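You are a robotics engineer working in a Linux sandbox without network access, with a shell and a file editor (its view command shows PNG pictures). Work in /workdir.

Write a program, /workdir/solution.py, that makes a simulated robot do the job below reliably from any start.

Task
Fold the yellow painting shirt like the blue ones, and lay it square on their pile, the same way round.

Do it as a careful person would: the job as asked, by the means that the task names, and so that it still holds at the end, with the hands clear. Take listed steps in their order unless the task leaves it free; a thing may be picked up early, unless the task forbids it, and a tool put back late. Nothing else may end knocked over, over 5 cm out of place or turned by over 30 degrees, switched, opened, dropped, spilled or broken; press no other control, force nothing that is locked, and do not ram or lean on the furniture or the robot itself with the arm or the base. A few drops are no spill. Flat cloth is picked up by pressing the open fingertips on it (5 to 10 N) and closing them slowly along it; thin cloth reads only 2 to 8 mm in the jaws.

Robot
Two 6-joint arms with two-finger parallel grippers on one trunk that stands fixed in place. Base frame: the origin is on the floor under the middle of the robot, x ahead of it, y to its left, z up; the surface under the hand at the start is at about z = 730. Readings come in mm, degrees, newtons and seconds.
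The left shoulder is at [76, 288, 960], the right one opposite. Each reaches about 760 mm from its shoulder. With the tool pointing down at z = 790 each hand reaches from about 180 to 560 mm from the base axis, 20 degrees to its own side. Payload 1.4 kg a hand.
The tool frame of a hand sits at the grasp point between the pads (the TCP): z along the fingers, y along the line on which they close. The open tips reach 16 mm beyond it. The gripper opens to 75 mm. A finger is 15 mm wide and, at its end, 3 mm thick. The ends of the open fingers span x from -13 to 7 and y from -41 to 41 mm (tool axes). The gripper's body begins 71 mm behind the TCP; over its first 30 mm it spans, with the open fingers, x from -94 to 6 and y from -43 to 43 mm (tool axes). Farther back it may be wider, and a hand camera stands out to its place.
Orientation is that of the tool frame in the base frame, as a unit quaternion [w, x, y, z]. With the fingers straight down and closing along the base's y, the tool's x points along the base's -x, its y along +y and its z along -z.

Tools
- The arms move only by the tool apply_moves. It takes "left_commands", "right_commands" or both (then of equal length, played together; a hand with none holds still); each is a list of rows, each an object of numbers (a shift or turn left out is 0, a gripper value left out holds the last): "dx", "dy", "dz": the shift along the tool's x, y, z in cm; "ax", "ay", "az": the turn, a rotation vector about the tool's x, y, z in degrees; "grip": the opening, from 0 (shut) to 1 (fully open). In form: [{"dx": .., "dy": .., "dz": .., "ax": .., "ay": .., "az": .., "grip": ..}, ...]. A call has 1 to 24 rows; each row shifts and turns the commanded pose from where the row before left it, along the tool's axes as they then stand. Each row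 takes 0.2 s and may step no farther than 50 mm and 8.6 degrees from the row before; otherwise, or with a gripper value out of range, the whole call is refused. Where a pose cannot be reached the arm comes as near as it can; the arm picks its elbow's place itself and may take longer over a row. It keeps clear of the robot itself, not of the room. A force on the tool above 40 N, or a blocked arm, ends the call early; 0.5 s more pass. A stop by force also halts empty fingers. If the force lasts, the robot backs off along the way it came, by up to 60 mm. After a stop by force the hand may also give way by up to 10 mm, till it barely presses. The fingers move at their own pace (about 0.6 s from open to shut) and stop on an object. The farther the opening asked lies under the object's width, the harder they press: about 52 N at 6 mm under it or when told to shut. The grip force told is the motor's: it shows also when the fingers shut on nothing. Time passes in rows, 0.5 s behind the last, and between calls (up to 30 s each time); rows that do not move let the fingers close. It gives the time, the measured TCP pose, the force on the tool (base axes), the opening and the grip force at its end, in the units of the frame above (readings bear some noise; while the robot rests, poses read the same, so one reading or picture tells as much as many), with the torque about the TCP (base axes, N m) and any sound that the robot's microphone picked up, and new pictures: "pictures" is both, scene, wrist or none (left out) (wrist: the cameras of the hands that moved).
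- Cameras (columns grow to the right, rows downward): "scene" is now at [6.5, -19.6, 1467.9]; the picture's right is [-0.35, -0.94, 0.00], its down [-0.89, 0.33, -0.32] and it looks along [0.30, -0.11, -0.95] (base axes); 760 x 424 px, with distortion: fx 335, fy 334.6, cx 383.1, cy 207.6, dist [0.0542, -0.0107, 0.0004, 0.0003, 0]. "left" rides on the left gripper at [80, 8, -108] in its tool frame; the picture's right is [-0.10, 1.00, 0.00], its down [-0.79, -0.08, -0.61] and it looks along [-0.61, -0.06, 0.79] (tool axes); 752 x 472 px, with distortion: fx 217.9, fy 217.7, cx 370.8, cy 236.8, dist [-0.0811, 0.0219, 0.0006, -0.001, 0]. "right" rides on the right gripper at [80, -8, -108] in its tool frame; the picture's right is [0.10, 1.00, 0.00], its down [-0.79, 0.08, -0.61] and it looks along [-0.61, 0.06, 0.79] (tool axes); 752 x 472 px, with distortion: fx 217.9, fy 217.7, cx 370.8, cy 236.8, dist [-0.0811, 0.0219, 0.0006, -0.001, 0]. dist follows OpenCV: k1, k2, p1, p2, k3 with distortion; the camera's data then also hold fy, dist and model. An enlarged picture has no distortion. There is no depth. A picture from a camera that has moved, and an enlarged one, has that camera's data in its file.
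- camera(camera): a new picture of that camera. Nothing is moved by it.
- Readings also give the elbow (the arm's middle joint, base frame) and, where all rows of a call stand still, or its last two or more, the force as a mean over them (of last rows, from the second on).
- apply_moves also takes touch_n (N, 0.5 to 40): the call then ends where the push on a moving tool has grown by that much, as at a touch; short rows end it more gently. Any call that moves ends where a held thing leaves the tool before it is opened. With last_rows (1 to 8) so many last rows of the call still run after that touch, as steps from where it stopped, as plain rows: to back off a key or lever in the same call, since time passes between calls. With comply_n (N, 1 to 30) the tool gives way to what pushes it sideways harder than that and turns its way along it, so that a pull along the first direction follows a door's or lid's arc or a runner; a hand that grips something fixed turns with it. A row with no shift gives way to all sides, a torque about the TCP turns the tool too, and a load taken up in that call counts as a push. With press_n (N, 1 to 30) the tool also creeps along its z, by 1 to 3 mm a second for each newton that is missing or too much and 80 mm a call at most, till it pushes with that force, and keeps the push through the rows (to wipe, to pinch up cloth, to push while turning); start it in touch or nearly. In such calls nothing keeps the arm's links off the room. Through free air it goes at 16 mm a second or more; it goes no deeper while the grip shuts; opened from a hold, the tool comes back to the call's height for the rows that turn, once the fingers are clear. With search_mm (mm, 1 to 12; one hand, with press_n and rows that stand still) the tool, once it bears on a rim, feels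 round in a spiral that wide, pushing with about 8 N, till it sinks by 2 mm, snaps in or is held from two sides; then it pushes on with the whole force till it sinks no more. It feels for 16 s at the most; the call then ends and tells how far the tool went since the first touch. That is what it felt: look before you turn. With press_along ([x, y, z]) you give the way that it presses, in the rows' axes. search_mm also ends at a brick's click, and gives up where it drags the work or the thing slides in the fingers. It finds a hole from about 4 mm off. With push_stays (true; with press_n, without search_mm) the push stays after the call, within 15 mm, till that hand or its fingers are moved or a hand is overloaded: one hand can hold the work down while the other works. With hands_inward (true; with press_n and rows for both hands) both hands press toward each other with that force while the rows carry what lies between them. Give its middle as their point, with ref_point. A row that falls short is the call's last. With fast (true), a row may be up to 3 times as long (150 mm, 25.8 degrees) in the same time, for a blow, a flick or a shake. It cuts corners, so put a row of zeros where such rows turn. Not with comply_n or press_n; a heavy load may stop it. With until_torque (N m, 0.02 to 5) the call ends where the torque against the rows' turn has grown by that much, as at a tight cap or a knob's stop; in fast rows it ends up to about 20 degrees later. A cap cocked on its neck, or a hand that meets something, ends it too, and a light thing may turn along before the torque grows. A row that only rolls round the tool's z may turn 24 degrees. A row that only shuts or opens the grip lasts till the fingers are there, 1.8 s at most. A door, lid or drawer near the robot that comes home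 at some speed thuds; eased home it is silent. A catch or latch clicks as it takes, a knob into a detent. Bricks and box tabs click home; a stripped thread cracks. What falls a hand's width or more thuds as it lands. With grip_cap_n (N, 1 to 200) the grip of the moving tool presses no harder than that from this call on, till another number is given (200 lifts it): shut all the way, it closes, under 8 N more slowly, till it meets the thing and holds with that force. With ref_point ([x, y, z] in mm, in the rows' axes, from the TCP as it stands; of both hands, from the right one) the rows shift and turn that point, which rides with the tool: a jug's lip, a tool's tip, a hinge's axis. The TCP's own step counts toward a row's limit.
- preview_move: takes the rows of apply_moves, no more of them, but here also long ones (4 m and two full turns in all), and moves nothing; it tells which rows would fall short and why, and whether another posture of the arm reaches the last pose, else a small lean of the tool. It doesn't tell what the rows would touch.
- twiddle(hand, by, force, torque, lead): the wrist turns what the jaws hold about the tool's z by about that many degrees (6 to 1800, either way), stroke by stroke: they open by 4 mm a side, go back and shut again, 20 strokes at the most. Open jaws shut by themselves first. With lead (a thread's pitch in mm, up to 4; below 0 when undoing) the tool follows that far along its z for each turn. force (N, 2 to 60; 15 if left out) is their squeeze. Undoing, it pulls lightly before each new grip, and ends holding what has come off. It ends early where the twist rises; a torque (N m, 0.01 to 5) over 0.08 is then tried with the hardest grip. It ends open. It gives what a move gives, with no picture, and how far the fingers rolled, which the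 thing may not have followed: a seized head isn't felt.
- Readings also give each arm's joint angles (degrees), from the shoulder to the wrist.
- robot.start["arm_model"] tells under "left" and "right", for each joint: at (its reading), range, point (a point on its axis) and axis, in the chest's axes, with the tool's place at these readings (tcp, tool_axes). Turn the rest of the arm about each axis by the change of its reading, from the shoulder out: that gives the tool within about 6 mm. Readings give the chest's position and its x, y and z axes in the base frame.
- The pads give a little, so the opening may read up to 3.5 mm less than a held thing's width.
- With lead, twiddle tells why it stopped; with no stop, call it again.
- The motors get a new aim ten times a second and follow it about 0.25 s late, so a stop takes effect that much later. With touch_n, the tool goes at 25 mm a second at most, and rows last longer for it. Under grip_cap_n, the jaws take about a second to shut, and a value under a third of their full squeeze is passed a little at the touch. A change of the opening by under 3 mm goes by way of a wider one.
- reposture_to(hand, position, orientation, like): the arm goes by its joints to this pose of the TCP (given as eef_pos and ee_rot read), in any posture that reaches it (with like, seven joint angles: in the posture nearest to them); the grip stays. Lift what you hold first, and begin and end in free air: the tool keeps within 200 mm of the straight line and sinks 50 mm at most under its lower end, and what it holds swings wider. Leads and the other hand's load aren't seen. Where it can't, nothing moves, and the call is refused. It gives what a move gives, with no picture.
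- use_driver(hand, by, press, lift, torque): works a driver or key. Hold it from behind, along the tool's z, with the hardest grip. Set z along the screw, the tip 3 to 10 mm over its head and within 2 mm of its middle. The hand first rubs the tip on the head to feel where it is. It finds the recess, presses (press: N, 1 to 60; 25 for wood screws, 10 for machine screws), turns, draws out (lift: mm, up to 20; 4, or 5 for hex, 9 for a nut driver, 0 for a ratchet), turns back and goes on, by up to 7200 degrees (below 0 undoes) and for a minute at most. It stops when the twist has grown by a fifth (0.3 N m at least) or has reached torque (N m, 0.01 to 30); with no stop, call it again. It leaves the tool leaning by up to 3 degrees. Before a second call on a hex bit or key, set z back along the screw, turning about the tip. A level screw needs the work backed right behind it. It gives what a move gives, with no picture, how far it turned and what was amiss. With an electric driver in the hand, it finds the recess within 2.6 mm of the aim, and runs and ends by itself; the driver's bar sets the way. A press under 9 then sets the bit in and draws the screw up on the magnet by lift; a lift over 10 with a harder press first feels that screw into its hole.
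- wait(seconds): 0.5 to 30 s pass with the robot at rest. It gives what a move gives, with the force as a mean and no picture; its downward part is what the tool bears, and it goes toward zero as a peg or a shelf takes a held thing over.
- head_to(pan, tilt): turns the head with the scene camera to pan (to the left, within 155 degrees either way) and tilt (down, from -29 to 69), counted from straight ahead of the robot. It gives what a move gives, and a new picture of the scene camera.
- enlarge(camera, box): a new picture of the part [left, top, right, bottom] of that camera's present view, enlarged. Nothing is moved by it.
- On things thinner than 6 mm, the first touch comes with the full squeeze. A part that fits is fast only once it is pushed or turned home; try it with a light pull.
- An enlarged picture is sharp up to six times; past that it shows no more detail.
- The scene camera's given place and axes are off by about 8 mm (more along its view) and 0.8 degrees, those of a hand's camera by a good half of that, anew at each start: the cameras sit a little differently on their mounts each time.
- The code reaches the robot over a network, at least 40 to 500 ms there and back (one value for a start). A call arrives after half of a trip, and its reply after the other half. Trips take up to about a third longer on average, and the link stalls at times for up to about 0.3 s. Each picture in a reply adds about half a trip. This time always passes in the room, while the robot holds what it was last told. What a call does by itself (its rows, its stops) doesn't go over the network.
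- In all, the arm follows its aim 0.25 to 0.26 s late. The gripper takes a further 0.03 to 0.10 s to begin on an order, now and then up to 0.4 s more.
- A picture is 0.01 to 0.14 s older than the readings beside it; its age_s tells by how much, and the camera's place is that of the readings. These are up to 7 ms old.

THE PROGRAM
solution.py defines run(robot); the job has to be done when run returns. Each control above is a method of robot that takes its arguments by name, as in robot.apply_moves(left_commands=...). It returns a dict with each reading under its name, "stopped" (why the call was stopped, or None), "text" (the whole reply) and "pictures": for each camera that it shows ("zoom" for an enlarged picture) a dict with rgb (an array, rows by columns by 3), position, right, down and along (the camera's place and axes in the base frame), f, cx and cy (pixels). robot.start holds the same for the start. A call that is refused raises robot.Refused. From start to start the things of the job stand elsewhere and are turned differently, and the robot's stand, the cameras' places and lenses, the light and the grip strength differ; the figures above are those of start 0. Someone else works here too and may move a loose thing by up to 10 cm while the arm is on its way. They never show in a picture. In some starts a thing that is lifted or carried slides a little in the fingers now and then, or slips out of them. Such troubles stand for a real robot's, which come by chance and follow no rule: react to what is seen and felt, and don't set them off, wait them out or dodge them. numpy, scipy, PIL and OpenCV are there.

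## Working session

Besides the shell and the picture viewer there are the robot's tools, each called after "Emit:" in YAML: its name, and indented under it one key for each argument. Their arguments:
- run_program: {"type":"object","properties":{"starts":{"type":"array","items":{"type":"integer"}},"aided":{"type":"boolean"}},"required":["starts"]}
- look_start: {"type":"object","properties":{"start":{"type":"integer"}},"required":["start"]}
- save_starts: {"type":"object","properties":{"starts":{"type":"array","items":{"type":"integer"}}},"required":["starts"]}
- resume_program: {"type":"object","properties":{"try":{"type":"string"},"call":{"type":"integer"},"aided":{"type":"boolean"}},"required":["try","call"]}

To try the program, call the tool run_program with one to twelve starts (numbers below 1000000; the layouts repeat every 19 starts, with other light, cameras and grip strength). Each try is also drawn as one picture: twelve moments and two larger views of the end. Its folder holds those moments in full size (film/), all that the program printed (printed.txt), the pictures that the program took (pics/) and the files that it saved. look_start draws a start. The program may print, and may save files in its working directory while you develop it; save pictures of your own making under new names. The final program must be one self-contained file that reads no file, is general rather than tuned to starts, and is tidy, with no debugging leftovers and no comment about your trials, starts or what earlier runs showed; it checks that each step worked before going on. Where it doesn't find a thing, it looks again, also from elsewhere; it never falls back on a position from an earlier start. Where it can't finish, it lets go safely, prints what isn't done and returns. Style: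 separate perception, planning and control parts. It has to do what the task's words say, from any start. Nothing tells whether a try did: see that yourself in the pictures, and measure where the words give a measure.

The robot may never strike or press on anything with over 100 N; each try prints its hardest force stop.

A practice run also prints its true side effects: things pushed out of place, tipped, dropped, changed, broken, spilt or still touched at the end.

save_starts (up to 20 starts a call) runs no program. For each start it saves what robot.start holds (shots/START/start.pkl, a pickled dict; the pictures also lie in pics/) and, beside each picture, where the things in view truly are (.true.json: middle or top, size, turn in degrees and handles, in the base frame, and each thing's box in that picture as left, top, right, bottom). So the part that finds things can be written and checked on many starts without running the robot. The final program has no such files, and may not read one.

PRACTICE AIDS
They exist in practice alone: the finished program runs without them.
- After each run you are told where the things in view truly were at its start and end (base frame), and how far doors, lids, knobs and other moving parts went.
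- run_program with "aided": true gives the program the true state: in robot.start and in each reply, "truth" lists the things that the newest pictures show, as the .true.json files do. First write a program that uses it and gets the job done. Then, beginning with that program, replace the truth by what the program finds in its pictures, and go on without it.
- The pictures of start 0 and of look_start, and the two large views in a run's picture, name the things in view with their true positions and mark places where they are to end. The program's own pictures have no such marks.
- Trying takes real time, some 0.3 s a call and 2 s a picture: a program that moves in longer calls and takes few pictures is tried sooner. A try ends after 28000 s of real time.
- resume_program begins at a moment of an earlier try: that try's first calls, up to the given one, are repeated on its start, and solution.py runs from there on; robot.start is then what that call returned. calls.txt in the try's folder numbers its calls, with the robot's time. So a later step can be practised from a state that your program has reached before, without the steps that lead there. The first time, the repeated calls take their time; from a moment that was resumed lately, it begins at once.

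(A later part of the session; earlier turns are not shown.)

```bash
cd /workdir && cat src/c_planning.py
```

```text
# ======================================================================================
# Planning: the arms
# ======================================================================================

ARM_BASE = {LEFT: np.array([60.0, 300, 960]), RIGHT: np.array([60.0, -300, 960])}
UPPER_ARM, FOREARM, FOREARM_CRANK = 264.0, np.hypot(245, 60), np.arctan2(60, 245)
JOINT_STIFFNESS = np.array([90e3, 90e3, 90e3, 25e3, 25e3, 25e3])  # N mm per radian
UP = np.array([0, 0, 1.0])

# Balls that cover the gripper's body, the wrist and the camera (tool axes), and the radii along the arm.
TOOL_BALLS = np.array([[-12, 28, -86, 20], [-12, -28, -86, 20], [-76, 28, -86, 20], [-76, -28, -86, 20],
                       [-44, 0, -125, 28], [-44, 0, -166, 30], [35, 0, -115, 12], [87, 0, -117, 27]], float)
RADII = np.r_[TOOL_BALLS[:, 3], 40, 55, 42, 30, 32, 46, 26, 28]

# The leans a hand may choose from: toward its yaw, and to the left of that.
LEANS = np.array([(a, b) for a in range(-44, 85, 4) for b in range(-56, 57, 4) if np.hypot(a - 18, b) <= 67], float)
LEFTMOST_Y = 480
TURN_STRIDE = 7.5   # the most that a row turns


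@dataclass
class Key:
    """A place for the fingertips. The hand is turned by yaw and would like its tips to lean so."""
    tip: np.ndarray
    yaw: float
    lean: np.ndarray = field(default_factory=lambda: np.zeros(2))
    firmness: float = 1.0
    level: bool = False

    def shifted(self, shift):
        return replace(self, tip=self.tip + shift)

    def raised(self, height):
        return self.shifted(height * UP)

    def toward(self, other, share):
        return Key(self.tip + share * (other.tip - self.tip), self.yaw + share * (other.yaw - self.yaw),
                   self.lean + share * (other.lean - self.lean), min(self.firmness, other.firmness))


PARKED = {LEFT: Key(at((270, 360), 965), 0), RIGHT: Key(at((160, -540), 965), -60)}


def tool_axes(yaw, leans):
    """Fingers down and turned by yaw, then with their tips leant by each of the leans."""
    upright = Rotation.from_euler("z", yaw, degrees=True).as_matrix() @ np.diag([-1.0, 1, -1])
    return Rotation.from_rotvec(np.asarray(leans) @ [[0, -1, 0], [1, 0, 0]], degrees=True).as_matrix() @ upright


def key_of(pose):
    fingers = pose.axes[:, 2]
    lean = fingers[:2] * np.degrees(np.arccos(min(1, -fingers[2]))) / max(np.hypot(*fingers[:2]), 1e-9)
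    turned = tool_axes(0, lean).T @ pose.axes
    return Key(pose.tip, heading_of((turned[0, 0], -turned[1, 0])), lean)


class Postures:
    """How an arm stands with its tips at one point, for each of several tool orientations."""

    def __init__(self, hand, tip, axes):
        axes = axes.reshape(-1, 3, 3)
        base, fingers, tcp = ARM_BASE[hand], axes[:, :, 2], tip - axes @ TIP_IN_TOOL
        wrist = tcp - 166.3 * fingers - 44 * axes[:, :, 0]
        radius = np.linalg.norm((wrist - base)[:, :2], axis=1, keepdims=True)
        ahead = (wrist - base) * [1, 1, 0] / radius
        across = np.cross(UP, ahead)

        def dot(a, b):
            return (a * b).sum(1, keepdims=True)

        pitch = np.arctan2(-fingers[:, 2:], dot(fingers, ahead))
        wrist_axis = ahead * np.sin(pitch) + UP * np.cos(pitch)
        out, up = radius - 20 - 74 * np.cos(pitch), (wrist - base)[:, 2:] + 74 * np.sin(pitch)
        span = np.clip(np.hypot(out, up), 20, UPPER_ARM + FOREARM - 0.01)
        lift = np.arctan2(out, up) - np.arccos((UPPER_ARM ** 2 + span ** 2 - FOREARM ** 2) / (2 * UPPER_ARM * span))
        bend = np.arccos((span ** 2 - UPPER_ARM ** 2 - FOREARM ** 2) / (2 * UPPER_ARM * FOREARM))
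        angles = np.degrees(np.hstack([
            lift, bend + FOREARM_CRANK, pitch - lift - bend - FOREARM_CRANK + np.pi / 2,
            np.arcsin(np.clip(dot(fingers, across), -1, 1)),
            np.arctan2(dot(axes[:, :, 1], wrist_axis), -dot(axes[:, :, 0], wrist_axis))]))
        stretch = (np.degrees(bend) - 16) / 2 - abs(np.hypot(out, up) - span) / 3
        self.margin = np.hstack([angles - [-88, 2, -88, -88, -118], [118, 175, 88, 88, 118] - angles, stretch]).min(1)

        shoulder = base + 20 * ahead
        elbow = shoulder + UPPER_ARM * (ahead * np.sin(lift) + UP * np.cos(lift))
        knuckle = shoulder + ahead * out + UP * up
        forearm = [elbow + share * (knuckle - elbow) for share in np.linspace(0, 1, 5)]
        self.joint_points = np.stack([base + 0 * wrist, shoulder, elbow, knuckle, wrist, wrist], 1)
        self.joint_axes = np.stack([UP + 0 * wrist, across, across, across, wrist_axis, fingers], 1)
        self.balls = np.concatenate([
            tcp[:, None] + TOOL_BALLS[:, :3] @ axes.transpose(0, 2, 1),
            np.stack([(shoulder + elbow) / 2, *forearm, wrist + 60 * wrist_axis,
                      (wrist + knuckle) / 2 + 70 * wrist_axis], 1)], 1)


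SIGHTING_NOISE = (1, 1, 1.5, 0.5, 0.5, 0.4)


class HandError:
    """Why a hand is not where it reads: offsets in its six joints, and a shift of the whole arm."""

    def __init__(self, hand):
        self.hand = hand
        self.causes = np.array([0, 0.4, 0.3, 0.5, 0, 0, 0, 0, 0])
        self.spread = np.diag([1.1, 0.6, 0.6, 2.5, 2, 3, 14, 14, 3]) ** 2
        self.camera = None   # how far its camera sits from the stated place
        self.known = False

    def effects(self, pose):
        """How each cause shifts the fingertips and turns the tool."""
        arm = Postures(self.hand, pose.tip, pose.axes)
        levers = np.radians(np.cross(arm.joint_axes, pose.tip.reshape(-1, 1, 3) - arm.joint_points))
        return np.hstack([np.dstack([levers, arm.joint_axes]), np.tile(np.eye(3, 6), (len(levers), 1, 1))])

    @staticmethod
    def displaced(pose, error):
        turn = Rotation.from_rotvec(error[:, 3:], degrees=True).as_matrix()
        return Pose(np.squeeze(pose.tip + error[:, :3]), np.squeeze(turn @ pose.axes))

    def as_true(self, read):
        return self.displaced(read, self.causes @ self.effects(read))

    def as_read(self, true):
        nearly = self.displaced(true, -self.causes @ self.effects(true))
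        return self.displaced(true, -self.causes @ self.effects(nearly))

    def learn(self, read, true):
        """Weigh a sighting against what is known. The shift may differ a little from place to place."""
        effects, spread = self.effects(read)[0], self.spread + np.diag([0] * 6 + [4, 4, 2])
        gain = spread @ effects @ np.linalg.inv(effects.T @ spread @ effects + np.diag(SIGHTING_NOISE) ** 2)
        self.causes = self.causes + gain @ (true.less(read) - self.causes @ effects)
        self.spread, self.known = spread - gain @ effects.T @ spread, True


@dataclass
class Room:
    """What is known that bears on the hands' ways."""
    errors: dict
    pile: Rectangle = None

    def resting(self, place):
        """Where cloth rests at this place: on the table, or on the pile."""
        return at(place, PILE_TOP if self.pile.beyond(place) < 10 else CLOTH_Z)


def pushing(hand, pose, force):
    """The pose to ask for so that the soft arm stands at this pose and pushes down with this force."""
    arm = Postures(hand, pose.tip, pose.axes)
    levers = np.cross(arm.joint_axes[0], pose.tip - arm.joint_points[0])
    turns = -force * levers[:, 2] / JOINT_STIFFNESS
    return Pose(pose.tip + turns @ levers, Rotation.from_rotvec(turns @ arm.joint_axes[0]).as_matrix() @ pose.axes)


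def sight_blockers(hand, pose, opening, own_camera):
    """Balls round the parts of an arm that may stand in a camera's view."""
    parts = np.array([(x, side * (opening / 2 + y), z, radius) for side in (1, -1) for x, y, z, radius in
                      ((-3, 2, 8, 13), (-3, 3, -8, 16), (-3, 6, -26, 21), (-3, 8, -48, 26),
                       (-20, 25 - opening / 2, -86, 38))] + [(-44, 0, -130, 42)], float)
    gripper = np.c_[pose.tcp + parts[:, :3] @ pose.axes.T, parts[:, 3]]
    if own_camera:
        return gripper
    return np.vstack([gripper, np.c_[Postures(hand, pose.tip, pose.axes).balls[0], RADII]]) + [0, 0, 0, 15]


def crowding(room, wanted, scale):
    return 100 * (np.maximum(wanted - room, 0) / scale) ** 2


class Choices:
    """The ways in which a hand can stand at a key, and what each costs."""

    def __init__(self, hand, key, room):
        own_axes = Frame(np.zeros(2), key.yaw).axes
        self.leans = LEANS @ own_axes
        if key.level:
            self.leans = self.leans[LEANS[:, 1] == 0] + (key.lean @ own_axes[1]) * own_axes[1]
        true, pile = Pose(key.tip, tool_axes(key.yaw, self.leans)), room.pile
        read = room.errors[hand].as_read(true)
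        arm = Postures(hand, true.tip, true.axes)
        self.balls = balls = arm.balls
        off_plate = np.linalg.norm(balls - np.clip(balls, PLATE[0] * [1, 1, 0], PLATE[1]), axis=2)
        off_table = balls[..., 2] - TABLE_Z
        if pile is not None:
            beside = np.maximum(abs(pile.to_own(balls[..., :2])) - [pile.length / 2, pile.width / 2], 0)
            off_table = np.minimum(off_table, np.hypot(np.linalg.norm(beside, axis=2), balls[..., 2] - PILE_TOP))
        self.costs = (crowding(np.minimum(arm.margin, Postures(hand, read.tip, read.axes).margin), 12, 2)
                      + crowding((off_plate - RADII).min(1), 28, 4) + crowding((off_table - RADII).min(1), 22, 4)
                      + crowding(LEFTMOST_Y - (balls[..., 1] + RADII).max(1), 20, 10)
                      + 0.2 * key.firmness * ((self.leans - key.lean) ** 2).sum(1))


def arms_crowding(balls, other_balls):
    """What it costs that each of several postures comes near one of the other arm."""
    gaps = np.linalg.norm(balls[:, :, None] - other_balls, axis=3) - RADII[:, None] - RADII
    return crowding(gaps.min((1, 2)), 36, 6)


def easiest_pair(options, room):
    """Of (key, extra cost) options for each hand, the two that go best together; and their cost."""
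    stances = []
    for hand in BOTH:
        found = []
        for key, extra in options[hand]:
            choice = Choices(hand, key, room)
            found += [(cost + extra, replace(key, lean=lean), balls)
                      for cost, lean, balls in zip(choice.costs, choice.leans, choice.balls)]
        stances.append(sorted(found, key=lambda stance: stance[0])[:160])
    costs, keys, balls = zip(*stances[0])
    costs, balls = np.array(costs), np.array(balls)
    totals = np.array([costs + cost + 3 * arms_crowding(balls, other) for cost, _, other in stances[1]])
    right, left = np.unravel_index(totals.argmin(), totals.shape)
    return {LEFT: keys[left], RIGHT: stances[1][right][1]}, float(totals.min())


def cheapest_chain(choices, first_lean, other_balls):
    """One choice for each key, so that the hand is at ease, clear of the other arm and turns smoothly."""
    total, before, trail = np.zeros(1), first_lean[None], []
    for choice, other in zip(choices, other_balls):
        ways = total + 0.4 * ((choice.leans[:, None] - before) ** 2).sum(2)
        trail.append(ways.argmin(1))
        total, before = ways.min(1) + choice.costs + arms_crowding(choice.balls, other), choice.leans
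    chain = [total.argmin()]
    for back in trail[:0:-1]:
        chain.append(back[chain[-1]])
    return chain[::-1]


def choose_poses(now, keys, room):
    """For each moving hand its poses: where it is now, then at each of the keys."""
    moving = list(keys[0])
    choices = {hand: [Choices(hand, key[hand], room) for key in keys] for hand in moving}
    balls = {hand: [choice.balls[choice.costs.argmin()] for choice in choices[hand]] if hand in moving
             else [Postures(hand, now[hand].tip, now[hand].axes).balls[0]] * len(keys) for hand in BOTH}
    poses = {}
    for hand in moving * len(moving):
        chain = cheapest_chain(choices[hand], key_of(now[hand]).lean, balls[RIGHT if hand == LEFT else LEFT])
        balls[hand] = [choice.balls[i] for choice, i in zip(choices[hand], chain)]
        poses[hand] = [now[hand]] + [Pose(key[hand].tip, tool_axes(key[hand].yaw, choice.leans[i]))
                                     for key, choice, i in zip(keys, choices[hand], chain)]
    return poses


def plan_route(now, keys, room):
    """Poses close together along the straight lines from key to key."""
    last, dense = {hand: replace(key_of(now[hand]), firmness=np.inf) for hand in keys[0]}, []
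    for key in keys:
        parts = 1 + int(max(max(np.linalg.norm(key[hand].tip - last[hand].tip) / 45,
                                abs(key[hand].yaw - last[hand].yaw) / 16) for hand in key))
        dense += [{hand: last[hand].toward(key[hand], i / parts) for hand in key} for i in range(1, parts)] + [key]
        last = key
    return choose_poses(now, dense, room)


def rows_for(poses, stride):
    """The rows that lead the hands evenly through their poses, at most a stride (mm) in each."""
    turns = {hand: Rotation.from_matrix([pose.axes for pose in way]) for hand, way in poses.items()}
    spans = [np.linalg.norm(np.diff([pose.tip for pose in way], axis=0), axis=1) / stride for way in poses.values()]
    spans += [np.degrees((turn[:-1].inv() * turn[1:]).magnitude()) / TURN_STRIDE for turn in turns.values()]
    clock = np.r_[0, np.cumsum(np.max(spans, 0) + 1e-3)]
    ticks = np.linspace(0, clock[-1], int(np.ceil(clock[-1])) + 1)
    rows = {}
    for hand, way in poses.items():
        turn = Slerp(clock, turns[hand])(ticks)
        tips = np.array([np.interp(ticks, clock, part) for part in np.transpose([pose.tip for pose in way])]).T
        shifts = turn[:-1].inv().apply(np.diff(tips - turn.apply(TIP_IN_TOOL), axis=0)) / 10
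        steps = np.c_[shifts, (turn[:-1].inv() * turn[1:]).as_rotvec(degrees=True)]
        rows[hand] = [dict(zip(("dx", "dy", "dz", "ax", "ay", "az"), map(float, step))) for step in steps]
    return rows


# ======================================================================================
# Planning: the folds
# ======================================================================================

TWISTS = range(-40, 41, 8)   # how far the jaws may stand askew to a fold
RELEASE_LEAN = 30


def grip_options(tip, yaw):
    return [(Key(tip, yaw + twist, level=True), twist ** 2) for twist in TWISTS]


HEM_GRIPS, SHOULDER_GRIPS = (26, 36, 46), (399, 389, 379)   # where the hands may take the fold, from the hem
FIRST_FOLD_PLACE = Frame(np.array([585.0, 30]), -97)
LAY_OUT = ((-360, 335), (-290, 258), (-200, 170), (-90, 80), (-30, 35), (0, 14))
CARRY_TWIST = 8


class FirstFold:
    """The shirt is lifted by its right fold line and laid out face down, with that side on top."""

    def __init__(self, shirt, room):
        self.shirt = shirt
        self.strokes = {hand: at(10 * unit(FIRST_FOLD_PLACE.heading + 90), 0) for hand in BOTH}
        self.grips, self.cost = easiest_pair({
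            hand: [(Key(at(shirt.to_base((along, -FOLD_LINE)), CLOTH_Z), shirt.heading + twist, level=True),
                    0.3 * twist ** 2 + (along - places[0]) ** 2) for along in places for twist in TWISTS]
            for hand, places in ((LEFT, HEM_GRIPS), (RIGHT, SHOULDER_GRIPS))}, room)

    def bar(self, middle, height, heading):
        """Both hands with the fold taut between them."""
        half = np.linalg.norm(self.grips[LEFT].tip - self.grips[RIGHT].tip) / 2
        twists = {hand: key.yaw - self.shirt.heading for hand, key in self.grips.items()}
        twists = {LEFT: twists[LEFT] / 2, RIGHT: max(twists[RIGHT] / 2, CARRY_TWIST)}
        nearest = np.interp(height, (220, 320), PLATE[1, 0] + np.array([58, 20]))
        middle = np.maximum(middle, (nearest + half * abs(unit(heading)[0]), -np.inf))
        return {hand: Key(at(middle + end * half * unit(heading), CLOTH_Z + height), heading + twists[hand])
                for hand, end in zip(BOTH, (-1, 1))}

    def lift(self):
        first = np.mean([key.tip[:2] for key in self.grips.values()], 0)
        last = FIRST_FOLD_PLACE.to_base((0, LAY_OUT[0][0]))
        return [self.bar(first + share * (last - first), height,
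                         self.shirt.heading + share * (FIRST_FOLD_PLACE.heading - self.shirt.heading))
                for share, height in ((0.08, 58), (0.3, 148), (0.62, 268), (0.95, 368), (1, 368))]

    def lay(self):
        return [self.bar(FIRST_FOLD_PLACE.to_base((0, distance)), height, FIRST_FOLD_PLACE.heading)
                for distance, height in LAY_OUT]


FLAP_CORNERS = {LEFT: (-1, -1), RIGHT: (0.15, -1)}   # the ways in which hem corner and sleeve tip stand out
FLAP_INSETS = {LEFT: (24, 19), RIGHT: (-5, 31)}
FLAP_YAWS = {LEFT: (0, 0), RIGHT: (180, 180)}   # as they are taken, and as they are set down
FLAP_ENDS = {LEFT: (-76, 12), RIGHT: (-42, 20)}   # where they are set down: across, and how high
FLAP_ARCHES = {LEFT: 26, RIGHT: 80}
FLAP_STROKES = {LEFT: (0, 55), RIGHT: (0, 70)}
FLAP_REACHES = {LEFT: -158, RIGHT: -256}   # where they lie, across, when the cloth is drawn smooth
HEM_WIDTH = 168


class SecondFold:
    """The other side is taken by hem and sleeve and turned over onto the back."""

    def __init__(self, shirt, outline, room):
        self.shirt = shirt
        self.strokes = {hand: at(FLAP_STROKES[hand] @ shirt.axes, 0) for hand in BOTH}
        rim = shirt.to_own(outline)
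        self.places = {hand: rim[(rim @ FLAP_CORNERS[hand]).argmax()] + FLAP_INSETS[hand] for hand in BOTH}
        self.grips, _ = easiest_pair({
            hand: grip_options(at(shirt.to_base(place), CLOTH_Z), shirt.heading + FLAP_YAWS[hand][0])
            for hand, place in self.places.items()}, room)

    def turned(self, hand, angle):
        along, (last, height) = self.places[hand][0], FLAP_ENDS[hand]
        first = FLAP_REACHES[hand] + FLAP_INSETS[hand][1]
        share = (1 - unit(angle)[0]) / 2
        place = self.shirt.to_base((along, first + share * (last - first)))
        yaw = self.grips[hand].yaw + share * (FLAP_YAWS[hand][1] - FLAP_YAWS[hand][0])
        return Key(at(place, CLOTH_Z + height + FLAP_ARCHES[hand] * unit(angle)[1]), yaw,
                   -RELEASE_LEAN * share * self.shirt.axes[1])

    def lay(self):
        return [{hand: self.turned(hand, angle) for hand in BOTH} for angle in range(0, 181, 15)]

    def drawn_to_width(self, left_tip, edges):
        """Where the hands end so that the hem, now seen with these edges, gets its width."""
        last, across = self.lay()[-1], at(self.shirt.axes[1], 0)
        too_wide = 8 if edges is None else np.clip(np.ptp(edges) - HEM_WIDTH, 0, 28)
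        last[LEFT] = last[LEFT].shifted(((left_tip - last[LEFT].tip) @ across + 2 * too_wide) * across)
        return last


SIDES = {LEFT: -1, RIGHT: 1}   # of the strip, which lies with its collar to the robot's right
COLLAR_INSETS = {LEFT: (-36, 1), RIGHT: (-36, 17)}   # from the collar's points to the grips
SHOULDER_YAWS = {LEFT: (85, 95), RIGHT: (125, 95)}   # as the shoulders are taken, and as they are laid down
SHOULDER_STROKES = {LEFT: (-45, -8), RIGHT: (-50, 8)}
SHOULDER_MARGINS = {LEFT: 22, RIGHT: 17}   # the least cloth round a grip
SHOULDER_SPREAD = 5
PACKET_END_Y = 110   # the strip is first drawn along till its hem is here, in reach of both hands
DRAW_SLACK = 27
# The way over: from the hem, how high, and the share of the hands' turn. The hem is sighted after the second.
CROSS_WAY = ((230, 130, 0.3), (120, 124, 0.7), (62, 85, 1), (-11, 28, 1))
CROSS_LEAN = 40
CROSS_BIAS = -16   # across, from the lower half to the upper, which shifts back as the packet is towed


class CrossFold:
    """The strip is taken by its shoulders and its upper half turned over onto the lower."""

    def __init__(self, strip, shape, room):
        self.hem = hem = Frame(strip.to_base((-strip.length / 2, 0)), strip.heading)
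        self.strokes = {hand: at(SHOULDER_STROKES[hand] @ hem.axes, 0) for hand in BOTH}
        self.drawn = max(0, hem.origin[1] - PACKET_END_Y)
        self.drawn_hem = Frame(hem.to_base((self.drawn, 0)), hem.heading)
        self.rim = rim = hem.to_own(shape.outline)
        self.places = {}
        for hand, side in SIDES.items():
            half = rim[side * rim[:, 1] > 30]
            collar_point = half[half[:, 0] > half[:, 0].max() - 2].mean(0)
            inward = collar_point + COLLAR_INSETS[hand] - np.outer(range(30), (0, side))
            self.places[hand] = inward[np.argmax(shape.beyond(hem.to_base(inward)) < -SHOULDER_MARGINS[hand])]
        self.grips, _ = easiest_pair({
            hand: grip_options(at(hem.to_base(place), CLOTH_Z + 2), hem.heading + SHOULDER_YAWS[hand][0])
            for hand, place in self.places.items()}, room)

    def turned(self, hand, along, height, share):
        (first, last), grip = SHOULDER_YAWS[hand], self.grips[hand]
        place = self.hem.to_base((along, self.places[hand][1] + SIDES[hand] * SHOULDER_SPREAD))
        return Key(at(place, CLOTH_Z + height), grip.yaw + share * (last - first),
                   grip.lean + share * CROSS_LEAN * self.hem.axes[0])

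    def over(self, along, height, share):
        """Both hands on the way over, so that the collar stays square to the strip."""
        middle = np.mean([place[0] for place in self.places.values()])
        return {hand: self.turned(hand, self.drawn + along + middle - place[0], height, share)
                for hand, place in self.places.items()}

    def draw(self):
        along = [{hand: self.turned(hand, place[0] + farther, height, 0) for hand, place in self.places.items()}
                 for farther, height in ((0, 45), (self.drawn - DRAW_SLACK, 110))]
        return along + [self.over(*place) for place in CROSS_WAY[:2]]

    def lay(self, edges):
        """The rest of the way, to the middle of the hem, which is now seen with these edges."""
        hem, chest = side_edges(self.rim, *HEM_STRETCH), side_edges(self.rim, 300, 370)
        swerved = 0 if edges is None else np.clip(edges[0] - hem[0], -30, 30)
        shift = at((hem.mean() + swerved - chest.mean() + CROSS_BIAS) * self.hem.axes[1], 0)
        return [{hand: key.shifted(shift) for hand, key in self.over(*place).items()} for place in CROSS_WAY[2:]]


SPINE_INSET = (20, 22)   # from the packet's fold and from its sides
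SPINE_YAWS = {LEFT: -110, RIGHT: -42}
TOW_LEANS = {LEFT: (15, -27), RIGHT: (20, 0)}
TOW_SPREAD = 4   # how far each hand draws the fold taut
TOW_STROKES = {LEFT: (-9, 4), RIGHT: (-9, -8)}
PLACE_BIAS = (11, -8)   # from the pile's middle to the packet's, which settles toward the hands when let go
# The left hand's way in to its last place: beyond it, to its left, how high, and the packet's turn.
TOW_CURVE = ((95, 58, 100, 60), (82, 34, 102, 45), (68, 17, 102, 30), (53, 6, 98, 15), (38, 0, 90, 0), (20, 0, 78, 0))
END_HEIGHT = 68
TRAILS_SHORT = 8   # how far the packet lies short of its place at the end of that way


class Tow:
    """The packet is taken by its fold, drawn low over the table and in a curve up onto the pile."""

    def __init__(self, packet, room):
        self.packet = packet
        self.places = {hand: np.array([SPINE_INSET[0] - packet.length / 2, side * (SPINE_INSET[1] - packet.width / 2)])
                       for hand, side in SIDES.items()}
        self.grips, _ = easiest_pair({
            hand: grip_options(room.resting(packet.to_base(place)) + 5 * UP, packet.heading + SPINE_YAWS[hand])
            for hand, place in self.places.items()}, room)
        self.places = {hand: place - (0, SIDES[hand] * TOW_SPREAD) for hand, place in self.places.items()}
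        self.strokes = {hand: at(TOW_STROKES[hand] @ room.pile.axes, 0) for hand in BOTH}

    def hands(self, packet, height):
        """Where the hands are when they hold the packet at this place."""
        turn = Frame(np.zeros(2), packet.heading - self.packet.heading)
        return {hand: Key(at(packet.to_base(self.places[hand]), CLOTH_Z + height), grip.yaw + turn.heading,
                          turn.to_base(grip.lean) + TOW_LEANS[hand] @ packet.axes)
                for hand, grip in self.grips.items()}

    def led_by_left(self, place, height, heading):
        return self.hands(Frame(Frame(place, heading).to_base(-self.places[LEFT]), heading), height)

    def goal(self, pile, short=0):
        """Where the packet is to lie on the pile, or this far short of that."""
        return replace(self.packet, origin=pile.to_base(np.add(PLACE_BIAS, (short, 0))), heading=pile.heading)

    def toward(self, pile):
        """The way to the pile: straight to that part of the curve which lies ahead, then along it."""
        end, first = Frame(self.goal(pile).to_base(self.places[LEFT]), pile.heading), self.grips[LEFT].tip[:2]
        curve = [(end.to_base(place), height, min(self.packet.heading, end.heading + turn) if turn else end.heading)
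                 for *place, height, turn in TOW_CURVE
                 if np.linalg.norm(place) <= max(np.linalg.norm(first - end.origin), TOW_CURVE[-1][0])]
        (entry, _, heading), lowest = curve[0], max(grip.tip[2] for grip in self.grips.values()) - CLOTH_Z + 30
        line = [(first + share * (entry - first), max(height, lowest), heading + rest * (self.packet.heading - heading))
                for share, height, rest in ((0.1, 40, 0.9), (0.55, 88, 0.3))]
        return [self.led_by_left(*place) for place in line + curve]
```

```bash
cd /workdir && cat src/d_control.py; diff src_P3/c_planning.py src/c_planning.py; diff src_P3/d_control.py src/d_control.py; diff src_P3/b_perception.py src/b_perception.py
```

```text
# ======================================================================================
# Control: the robot
# ======================================================================================

FULL_OPENING, RELEASE_OPENING = 75.0, 28.0
HEAD_TURNS = ((-8, 60), (-25, 62), (12, 56))
TABLE_AREA = ((200, -600), (740, 440))
HOVER = 70
WIGGLE = 0.12


class Rig:
    """The robot: what its hands were last told, what they read, and how far that is from the truth."""

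    def __init__(self, robot):
        self.robot, self.reply = robot, robot.start
        self.told = {hand: self.read(hand) for hand in BOTH}
        self.adrift = set()   # the hands that fell short of what they were told
        self.scene = None
        self.scene_shift = np.zeros(3)
        self.errors = {hand: HandError(hand) for hand in BOTH}
        self.room = Room(self.errors)

    # ---- readings

    def read(self, hand):
        axes = Rotation.from_quat(np.roll(self.reply[hand + "_ee_rot"], -1)).as_matrix()
        return Pose(np.array(self.reply[hand + "_eef_pos"]) + axes @ TIP_IN_TOOL, axes)

    def opening(self, hand):
        return self.reply[hand + "_width"]

    def true(self, hand):
        return self.errors[hand].as_true(self.read(hand))

    def blockers(self, camera="scene"):
        return np.vstack([sight_blockers(hand, self.true(hand), self.opening(hand), hand == camera) for hand in BOTH])

    # ---- looking

    def turn_head(self, pan, tilt):
        self.scene = View(self.robot.head_to(pan=pan, tilt=tilt)["pictures"]["scene"])

    def look(self, points):
        """An enlarged scene picture of the table round these points."""
        (x0, y0), (x1, y1) = np.min(points, 0), np.max(points, 0)
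        corners = self.scene.pixels([(x, y, TABLE_Z + 20) for x in (x0, x1) for y in (y0, y1)])
        size = np.array(self.scene.rgb.shape[1::-1])
        box = np.r_[np.clip(corners.min(0) - 16, 0, size - 40), np.clip(corners.max(0) + 16, 40, size)]
        view = View(self.robot.enlarge(camera="scene", box=[int(edge) for edge in box])["pictures"]["zoom"])
        view.position += self.scene_shift
        return view

    def look_from(self, hand):
        """A picture from a hand's camera, with that camera where it is thought truly to be."""
        view, read, error = View(self.robot.camera(camera=hand)["pictures"][hand]), self.read(hand), self.errors[hand]
        if error.camera is None and self.opening(hand) > 60:
            error.camera = camera_shift(view, read, self.opening(hand))
        if error.camera is not None:
            view.position += read.axes @ error.camera
        true = self.true(hand)
        turn = true.axes @ read.axes.T
        view.position, view.axes = true.tip + turn @ (view.position - read.tip), view.axes @ turn.T
        return view

    def sight(self, hand, shape):
        """Where a hand truly is, told by its camera's view of a shape; None if that does not show."""
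        doubt = FIRST_DOUBT if not self.errors[hand].known else FLAT_DOUBT if shape.flat else THICK_DOUBT
        true, fitting = locate_hand(self.look_from(hand), self.true(hand), shape, self.blockers(hand), doubt)
        return true if fitting > 0.6 else None

    def sees_in_place(self, shape):
        """Whether the hands' cameras find a shape where it is thought to lie. A flat one also corrects the hands."""
        in_place = False
        for hand in BOTH:
            true = self.sight(hand, shape)
            if true is not None and np.linalg.norm(true.less(self.true(hand)) * [1, 1, 0, 0, 0, 3]) < 14:
                in_place = True
                if shape.flat:
                    self.errors[hand].learn(self.read(hand), true)
        return in_place

    # ---- moving

    def play(self, rows):
        """Send rows for one hand or both. Gives None, or why they were stopped."""
        for first in range(0, len(next(iter(rows.values()))), 24):
            commands = {hand + "_commands": part[first:first + 24] for hand, part in rows.items()}
            self.reply = self.robot.apply_moves(**commands)
            self.adrift |= {hand for hand in rows if hand + " hand out of reach" in self.reply["text"]}
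            if self.reply["stopped"]:
                self.told.update({hand: self.read(hand) for hand in rows})
                return self.reply["stopped"]
        return None

    def go_through(self, poses, stride, opening=None, pushes=False):
        """Move through poses as read; each hand's list begins with the pose it was last told."""
        rows = rows_for(poses, stride)
        if opening is not None:
            for part in rows.values():
                part[0]["grip"] = opening / FULL_OPENING
        self.told.update({hand: way[-1] for hand, way in poses.items()})
        hindrance = self.play(rows)
        if hindrance:
            raise Trouble(hindrance)
        if self.adrift and not pushes:
            missed = max(np.linalg.norm(self.told[hand].tip - self.read(hand).tip) for hand in self.adrift)
            self.told.update({hand: self.read(hand) for hand in self.adrift})
            self.adrift = set()
            if missed > 35:
                raise Trouble("a place was out of reach")

    def route(self, keys):
        """The poses to ask for so that the true fingertips pass through keys."""
        ways = plan_route({hand: self.errors[hand].as_true(self.told[hand]) for hand in BOTH}, keys, self.room)
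        return {hand: [self.told[hand], *map(self.errors[hand].as_read, way[1:])] for hand, way in ways.items()}

    def follow(self, keys, stride, opening=None):
        self.go_through(self.route(keys), stride, opening)

    def here(self, hand):
        return key_of(self.errors[hand].as_true(self.told[hand]))

    def travel(self, goal, opening=None):
        """Move empty hands to a key, high over everything on the table."""
        keys = [{hand: self.here(hand).toward(key, share) for hand, key in goal.items()} for share in (0.03, 0.88)]
        near_plate = min(k.tip[0] for key in keys for k in key.values()) < PLATE[1, 0] + 60
        height = PLATE[1, 2] + 45 if near_plate else PILE_TOP + 90
        keys = [{hand: replace(k, tip=np.maximum(k.tip, (PLATE[1, 0] + 60, -np.inf, height))) for hand, k in key.items()}
                for key in keys]
        self.follow(keys + [goal], 46, opening)

    def park(self):
        away = {hand: key for hand, key in PARKED.items() if np.linalg.norm(self.here(hand).tip - key.tip) > 25}
        if away:
            self.travel(away)

    def settle(self, keys):
        """Ask for as much more as the soft arms have stayed behind these keys."""
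        lags = {hand: np.clip(key.tip - self.true(hand).tip, -15, 15) for hand, key in keys.items()}
        if max(map(np.linalg.norm, lags.values())) > 5:
            self.go_through({hand: [self.told[hand], replace(self.told[hand], tip=self.told[hand].tip + 0.8 * lag)]
                             for hand, lag in lags.items()}, 10)

    # ---- gripping

    def touch(self, grips, opening):
        """Set the open fingertips lightly on the cloth, making up for the arms' lag. Gives the poses aimed at."""
        ways = self.route([{hand: key.raised(height) for hand, key in grips.items()} for height in (36, 0)])
        aims = {hand: way[-1] for hand, way in ways.items()}
        self.go_through({hand: ways[hand][:-2] + [aim.raised(36), aim.raised(22)] for hand, aim in aims.items()},
                        16, opening)
        aims = {hand: Pose(aim.tip + at(np.clip(aim.tip - self.read(hand).tip, -10, 10), 0), aim.axes)
                for hand, aim in aims.items()}
        self.go_through({hand: [self.told[hand], aim.raised(14), aim, pushing(hand, aim.raised(-3), 3)]
                         for hand, aim in aims.items()}, 11, pushes=True)
        return aims

    def shut(self, aims, opening, force):
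        """Push the fingertips on the cloth, close them slowly along it, and take the push off."""
        self.go_through({hand: [self.told[hand], pushing(hand, Pose(at(aim.tip, self.read(hand).tip[2]), aim.axes), force)]
                         for hand, aim in aims.items()}, 12, pushes=True)
        rows = [{"grip": float(grip), "dz": WIGGLE * (-1) ** i}
                for i, grip in enumerate(np.linspace(opening / FULL_OPENING, 0, 5)[1:])]
        if self.play({hand: rows for hand in aims}):
            self.play({hand: [{"grip": 0.0}] for hand in aims})
        with suppress(Trouble):   # cloth that escapes here shows in the opening
            self.go_through({hand: [self.told[hand], aim.raised(12)] for hand, aim in aims.items()}, 25)

    def pinch(self, grips, opening, thinnest):
        """Pinch up cloth at each grip; a hand that got too little tries again, wider and harder."""
        for attempt in range(4):
            wide = opening + 5 * attempt
            self.shut(self.touch(grips, wide), wide, 7 + attempt)
            grips = {hand: key for hand, key in grips.items() if self.opening(hand) < thinnest[hand] - 0.2 * attempt}
            if not grips:
                return
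            self.play({hand: [{"grip": wide / FULL_OPENING}] for hand in grips})
        raise Trouble("the cloth could not be pinched up")

    def carry(self, keys, stride):
        self.follow(keys, stride)
        if min(self.opening(hand) for hand in keys[0]) < 0.5:
            raise Trouble("the cloth slipped out of the fingers")

    def let_go(self, strokes):
        """Open the jaws while they stroke the cloth's edge outward, and draw them off."""
        self.follow([{hand: replace(self.here(hand).shifted(stroke), firmness=10) for hand, stroke in strokes.items()}],
                    max(20, *map(np.linalg.norm, strokes.values())) / 5, RELEASE_OPENING)
        ways_out = {}
        for hand, stroke in strokes.items():
            back = -self.true(hand).axes[:, 2]
            ways_out[hand] = back if back @ stroke > -0.3 * np.linalg.norm(stroke) else UP
        self.follow([{hand: replace(self.here(hand).shifted(back * way + height * UP), firmness=3)
                      for hand, way in ways_out.items()} for back, height in ((22, 4), (35, 22), (45, 60))], 20)

    def put_down(self):
        """Lower what the hands hold till it lies on the table or the pile, and let go of it."""
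        holding = {hand: self.here(hand) for hand in BOTH if self.opening(hand) < 20}
        for key in holding.values():
            place = np.maximum(key.tip[:2], (PLATE[1, 0] + 110, -np.inf))
            key.tip = at(place, min(key.tip[2], self.room.resting(place)[2] + 45))
        if holding:
            with suppress(Trouble):
                self.follow([holding], 20)
            self.play({hand: [{"grip": 0.5}] for hand in holding})
            self.follow([{hand: self.here(hand).raised(70) for hand in holding}], 20)


# ======================================================================================
# Control: the job
# ======================================================================================

# For each stage: how wide the jaws open to pinch, and the least that each hand must then hold.
PINCHES = {OPEN: (40, {LEFT: 2.6, RIGHT: 2.1}), HALF_FOLDED: (40, {LEFT: 1.4, RIGHT: 1.4}),
           STRIP: (38, {LEFT: 2.1, RIGHT: 2.1}), PACKET: (46, {LEFT: 3.4, RIGHT: 3.4})}
MOST_HOLDS = 9


class Job:
    def __init__(self, robot):
        self.rig = Rig(robot)
        self.blue = None
        self.doubted = None   # a shape that the hands' cameras did not find in its place

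    # ---- looking

    def find_pile(self, view):
        """Note where the pile is, if all of it shows in this view."""
        rig, blue = self.rig, find_cloth(view, BLUE_HUE, PILE_HEIGHTS)
        if blue is not None and blue.area > 30e3:
            self.blue = find_cloth(rig.look(blue.outline), BLUE_HUE, PILE_HEIGHTS) or blue
            rig.room.pile = fit_rectangle(self.blue, 0)

    def survey(self):
        """Clear the view and find the pile and the shirt, with the head turned elsewhere if need be."""
        rig = self.rig
        rig.park()
        for attempt, (pan, tilt) in enumerate(HEAD_TURNS):
            if attempt or rig.scene is None:
                rig.turn_head(pan, tilt)
            view = rig.look(TABLE_AREA)
            if self.blue is None:
                self.find_pile(view)
            seen = find_cloth(view, YELLOW_HUE, RIM_HEIGHTS[OPEN])
            shirt = seen and self.blue and recognise_shirt(rig.look(seen.outline), rig.blockers(), rig.room.pile)
            if shirt:
                return shirt
        return None

    def calibrate(self, shirt):
        """Correct the scene camera's place by the open shirt's size, and by where the hands see it."""
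        rig, camera = self.rig, self.rig.scene
        shift = camera.axes[2] * (camera.position[2] - CLOTH_Z) * (1 / shirt.scale - 1) / camera.axes[2, 2]
        shirt = self.shift_scene(shift, shirt)
        middle = shirt.frame.to_base((150, 0))
        rig.travel({hand: Key(at((350, middle[1] / 2 + y), 880), 0) for hand, y in zip(BOTH, (110, -110))}, FULL_OPENING)
        sightings = {hand: (rig.read(hand), rig.sight(hand, shirt.shape)) for hand in BOTH}
        if any(true is None for _, true in sightings.values()):
            raise Trouble("a hand's camera did not find the shirt")
        again = self.survey()
        if again is None or again.stage != OPEN or np.percentile(shirt.shape.beyond(again.shape.outline), 90) > 5:
            raise Trouble("the shirt was moved")
        for hand, sighting in sightings.items():
            rig.errors[hand].learn(*sighting)
        shift = at(-np.mean([error.causes[6:] for error in rig.errors.values()], 0), 0)
        for error in rig.errors.values():
            error.causes[6:] += shift
        return self.shift_scene(shift, again)

    def shift_scene(self, shift, shirt):
        rig = self.rig
        rig.scene_shift += shift
        shirt.view.position += shift
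        rig.room.pile.origin += shift[:2]
        return recognise_shirt(shirt.view, shirt.balls, rig.room.pile) or shirt

    # ---- the holds

    def take(self, grips, shirt):
        """Pinch the shirt at the grips, unless it is no longer where the last look found it."""
        rig = self.rig
        opening, thinnest = PINCHES[shirt.stage]
        rig.travel({hand: key.raised(HOVER) for hand, key in grips.items()}, opening)
        confirmed = self.doubted is not None and np.percentile(abs(self.doubted.beyond(shirt.shape.outline)), 90) < 4
        if not rig.sees_in_place(shirt.shape) and not confirmed:
            self.doubted = shirt.shape
            raise Trouble("the shirt seems to have been moved")
        rig.pinch(grips, opening, thinnest)

    def fold_first_side(self, shirt):
        rig = self.rig
        if not all(error.known for error in rig.errors.values()):
            shirt = self.calibrate(shirt)
        plan = FirstFold(shirt.frame, rig.room)
        self.take(plan.grips, shirt)
        rig.carry(plan.lift(), 34)
        rig.carry(plan.lay(), 26)
        rig.let_go(plan.strokes)

    def fold_second_side(self, shirt):
        rig = self.rig
        plan = SecondFold(shirt.frame, shirt.shape.outline, rig.room)
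        self.take(plan.grips, shirt)
        rig.carry(plan.lay(), 26)
        last = plan.drawn_to_width(rig.true(LEFT).tip, hem_edges(rig.look_from(LEFT), shirt.frame))
        rig.carry([last], 12)
        rig.settle(last)
        rig.let_go(plan.strokes)

    def fold_across(self, shirt):
        rig = self.rig
        plan = CrossFold(shirt.frame, shirt.shape, rig.room)
        self.take(plan.grips, shirt)
        rig.carry(plan.draw(), 26)
        way = plan.lay(hem_edges(rig.look_from(LEFT), plan.drawn_hem))
        rig.carry(way, 26)
        rig.settle(way[-1])
        rig.let_go(plan.strokes)

    def stack(self, shirt):
        rig = self.rig
        self.find_pile(rig.look(TABLE_AREA))
        pile, plan = rig.room.pile, Tow(shirt.frame, rig.room)
        self.take(plan.grips, shirt)
        way = plan.toward(pile)
        rig.carry(way, 22)
        rig.settle(way[-1])
        self.square_up(plan, pile)
        rig.let_go(plan.strokes)

    def square_up(self, plan, pile):
        """Look how the packet trails, and draw it the last of the way so that it comes to lie square."""
        rig, expected, aim = self.rig, plan.goal(pile, TRAILS_SHORT), plan.goal(pile)
        view = rig.look(expected.surroundings(50))
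        shape = find_cloth(view, YELLOW_HUE, RIM_HEIGHTS[STACKED])
        if shape is not None:
            rim = shape.open_rim(view, rig.blockers())
            off = fit_trailing(expected, rim[expected.to_own(rim)[:, 0] > -50]) * (0.6, 1, 0.7)
            aim = Frame(aim.to_base(-off[:2]), aim.heading - off[2])
        last = plan.hands(aim, END_HEIGHT)
        rig.carry([last], 8)
        rig.settle(last)

    def run(self):
        """Gives None when the shirt lies neatly on the pile, else what is not done."""
        holds = {OPEN: self.fold_first_side, HALF_FOLDED: self.fold_second_side,
                 STRIP: self.fold_across, PACKET: self.stack}
        for _ in range(MOST_HOLDS):
            shirt = self.survey()
            if shirt is None:
                return "the pile or the shirt was not found, or the shirt lies crumpled"
            if shirt.stage == STACKED:
                faults = stacking_faults(shirt, self.rig.room.pile)
                return "the shirt is on the pile, but " + " and ".join(faults) if faults else None
            try:
                holds[shirt.stage](shirt)
            except (Trouble, self.rig.robot.Refused) as trouble:
                print("Looking again:", trouble)
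                self.rig.put_down()
        return f"the shirt is {shirt.stage}, and not on the pile"


def run(robot):
    try:
        undone = Job(robot).run()
    except (Trouble, robot.Refused) as trouble:
        undone = f"the shirt is not on the pile, for the hands could not go on ({trouble})"
    print("Not done: " + undone if undone else "Done: the shirt lies folded on the pile.")
324c324
< FLAP_YAWS = {LEFT: (0, 0), RIGHT: (180, 160)}   # as they are taken, and as they are set down
---
> FLAP_YAWS = {LEFT: (0, 0), RIGHT: (180, 180)}   # as they are taken, and as they are set down
366,367c366,367
< SHOULDER_YAWS = {LEFT: (85, 95), RIGHT: (125, 75)}   # as the shoulders are taken, and as they are laid down
< SHOULDER_STROKES = {LEFT: (-45, -10), RIGHT: (-48, 12)}
---
> SHOULDER_YAWS = {LEFT: (85, 95), RIGHT: (125, 95)}   # as the shoulders are taken, and as they are laid down
> SHOULDER_STROKES = {LEFT: (-45, -8), RIGHT: (-50, 8)}
373c373
< CROSS_WAY = ((230, 130, 0.3), (120, 124, 0.7), (62, 85, 1), (-13, 28, 1))
---
> CROSS_WAY = ((230, 130, 0.3), (120, 124, 0.7), (62, 85, 1), (-11, 28, 1))
424c424
< TOW_LEAN = 20
---
> TOW_LEANS = {LEFT: (15, -27), RIGHT: (20, 0)}
427c427
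< PLACE_BIAS = (11, -3)   # from the pile's middle to the packet's, which settles toward the hands when let go
---
> PLACE_BIAS = (11, -8)   # from the pile's middle to the packet's, which settles toward the hands when let go
451c451
<                           turn.to_base(grip.lean) + TOW_LEAN * unit(packet.heading))
---
>                           turn.to_base(grip.lean) + TOW_LEANS[hand] @ packet.axes)
```

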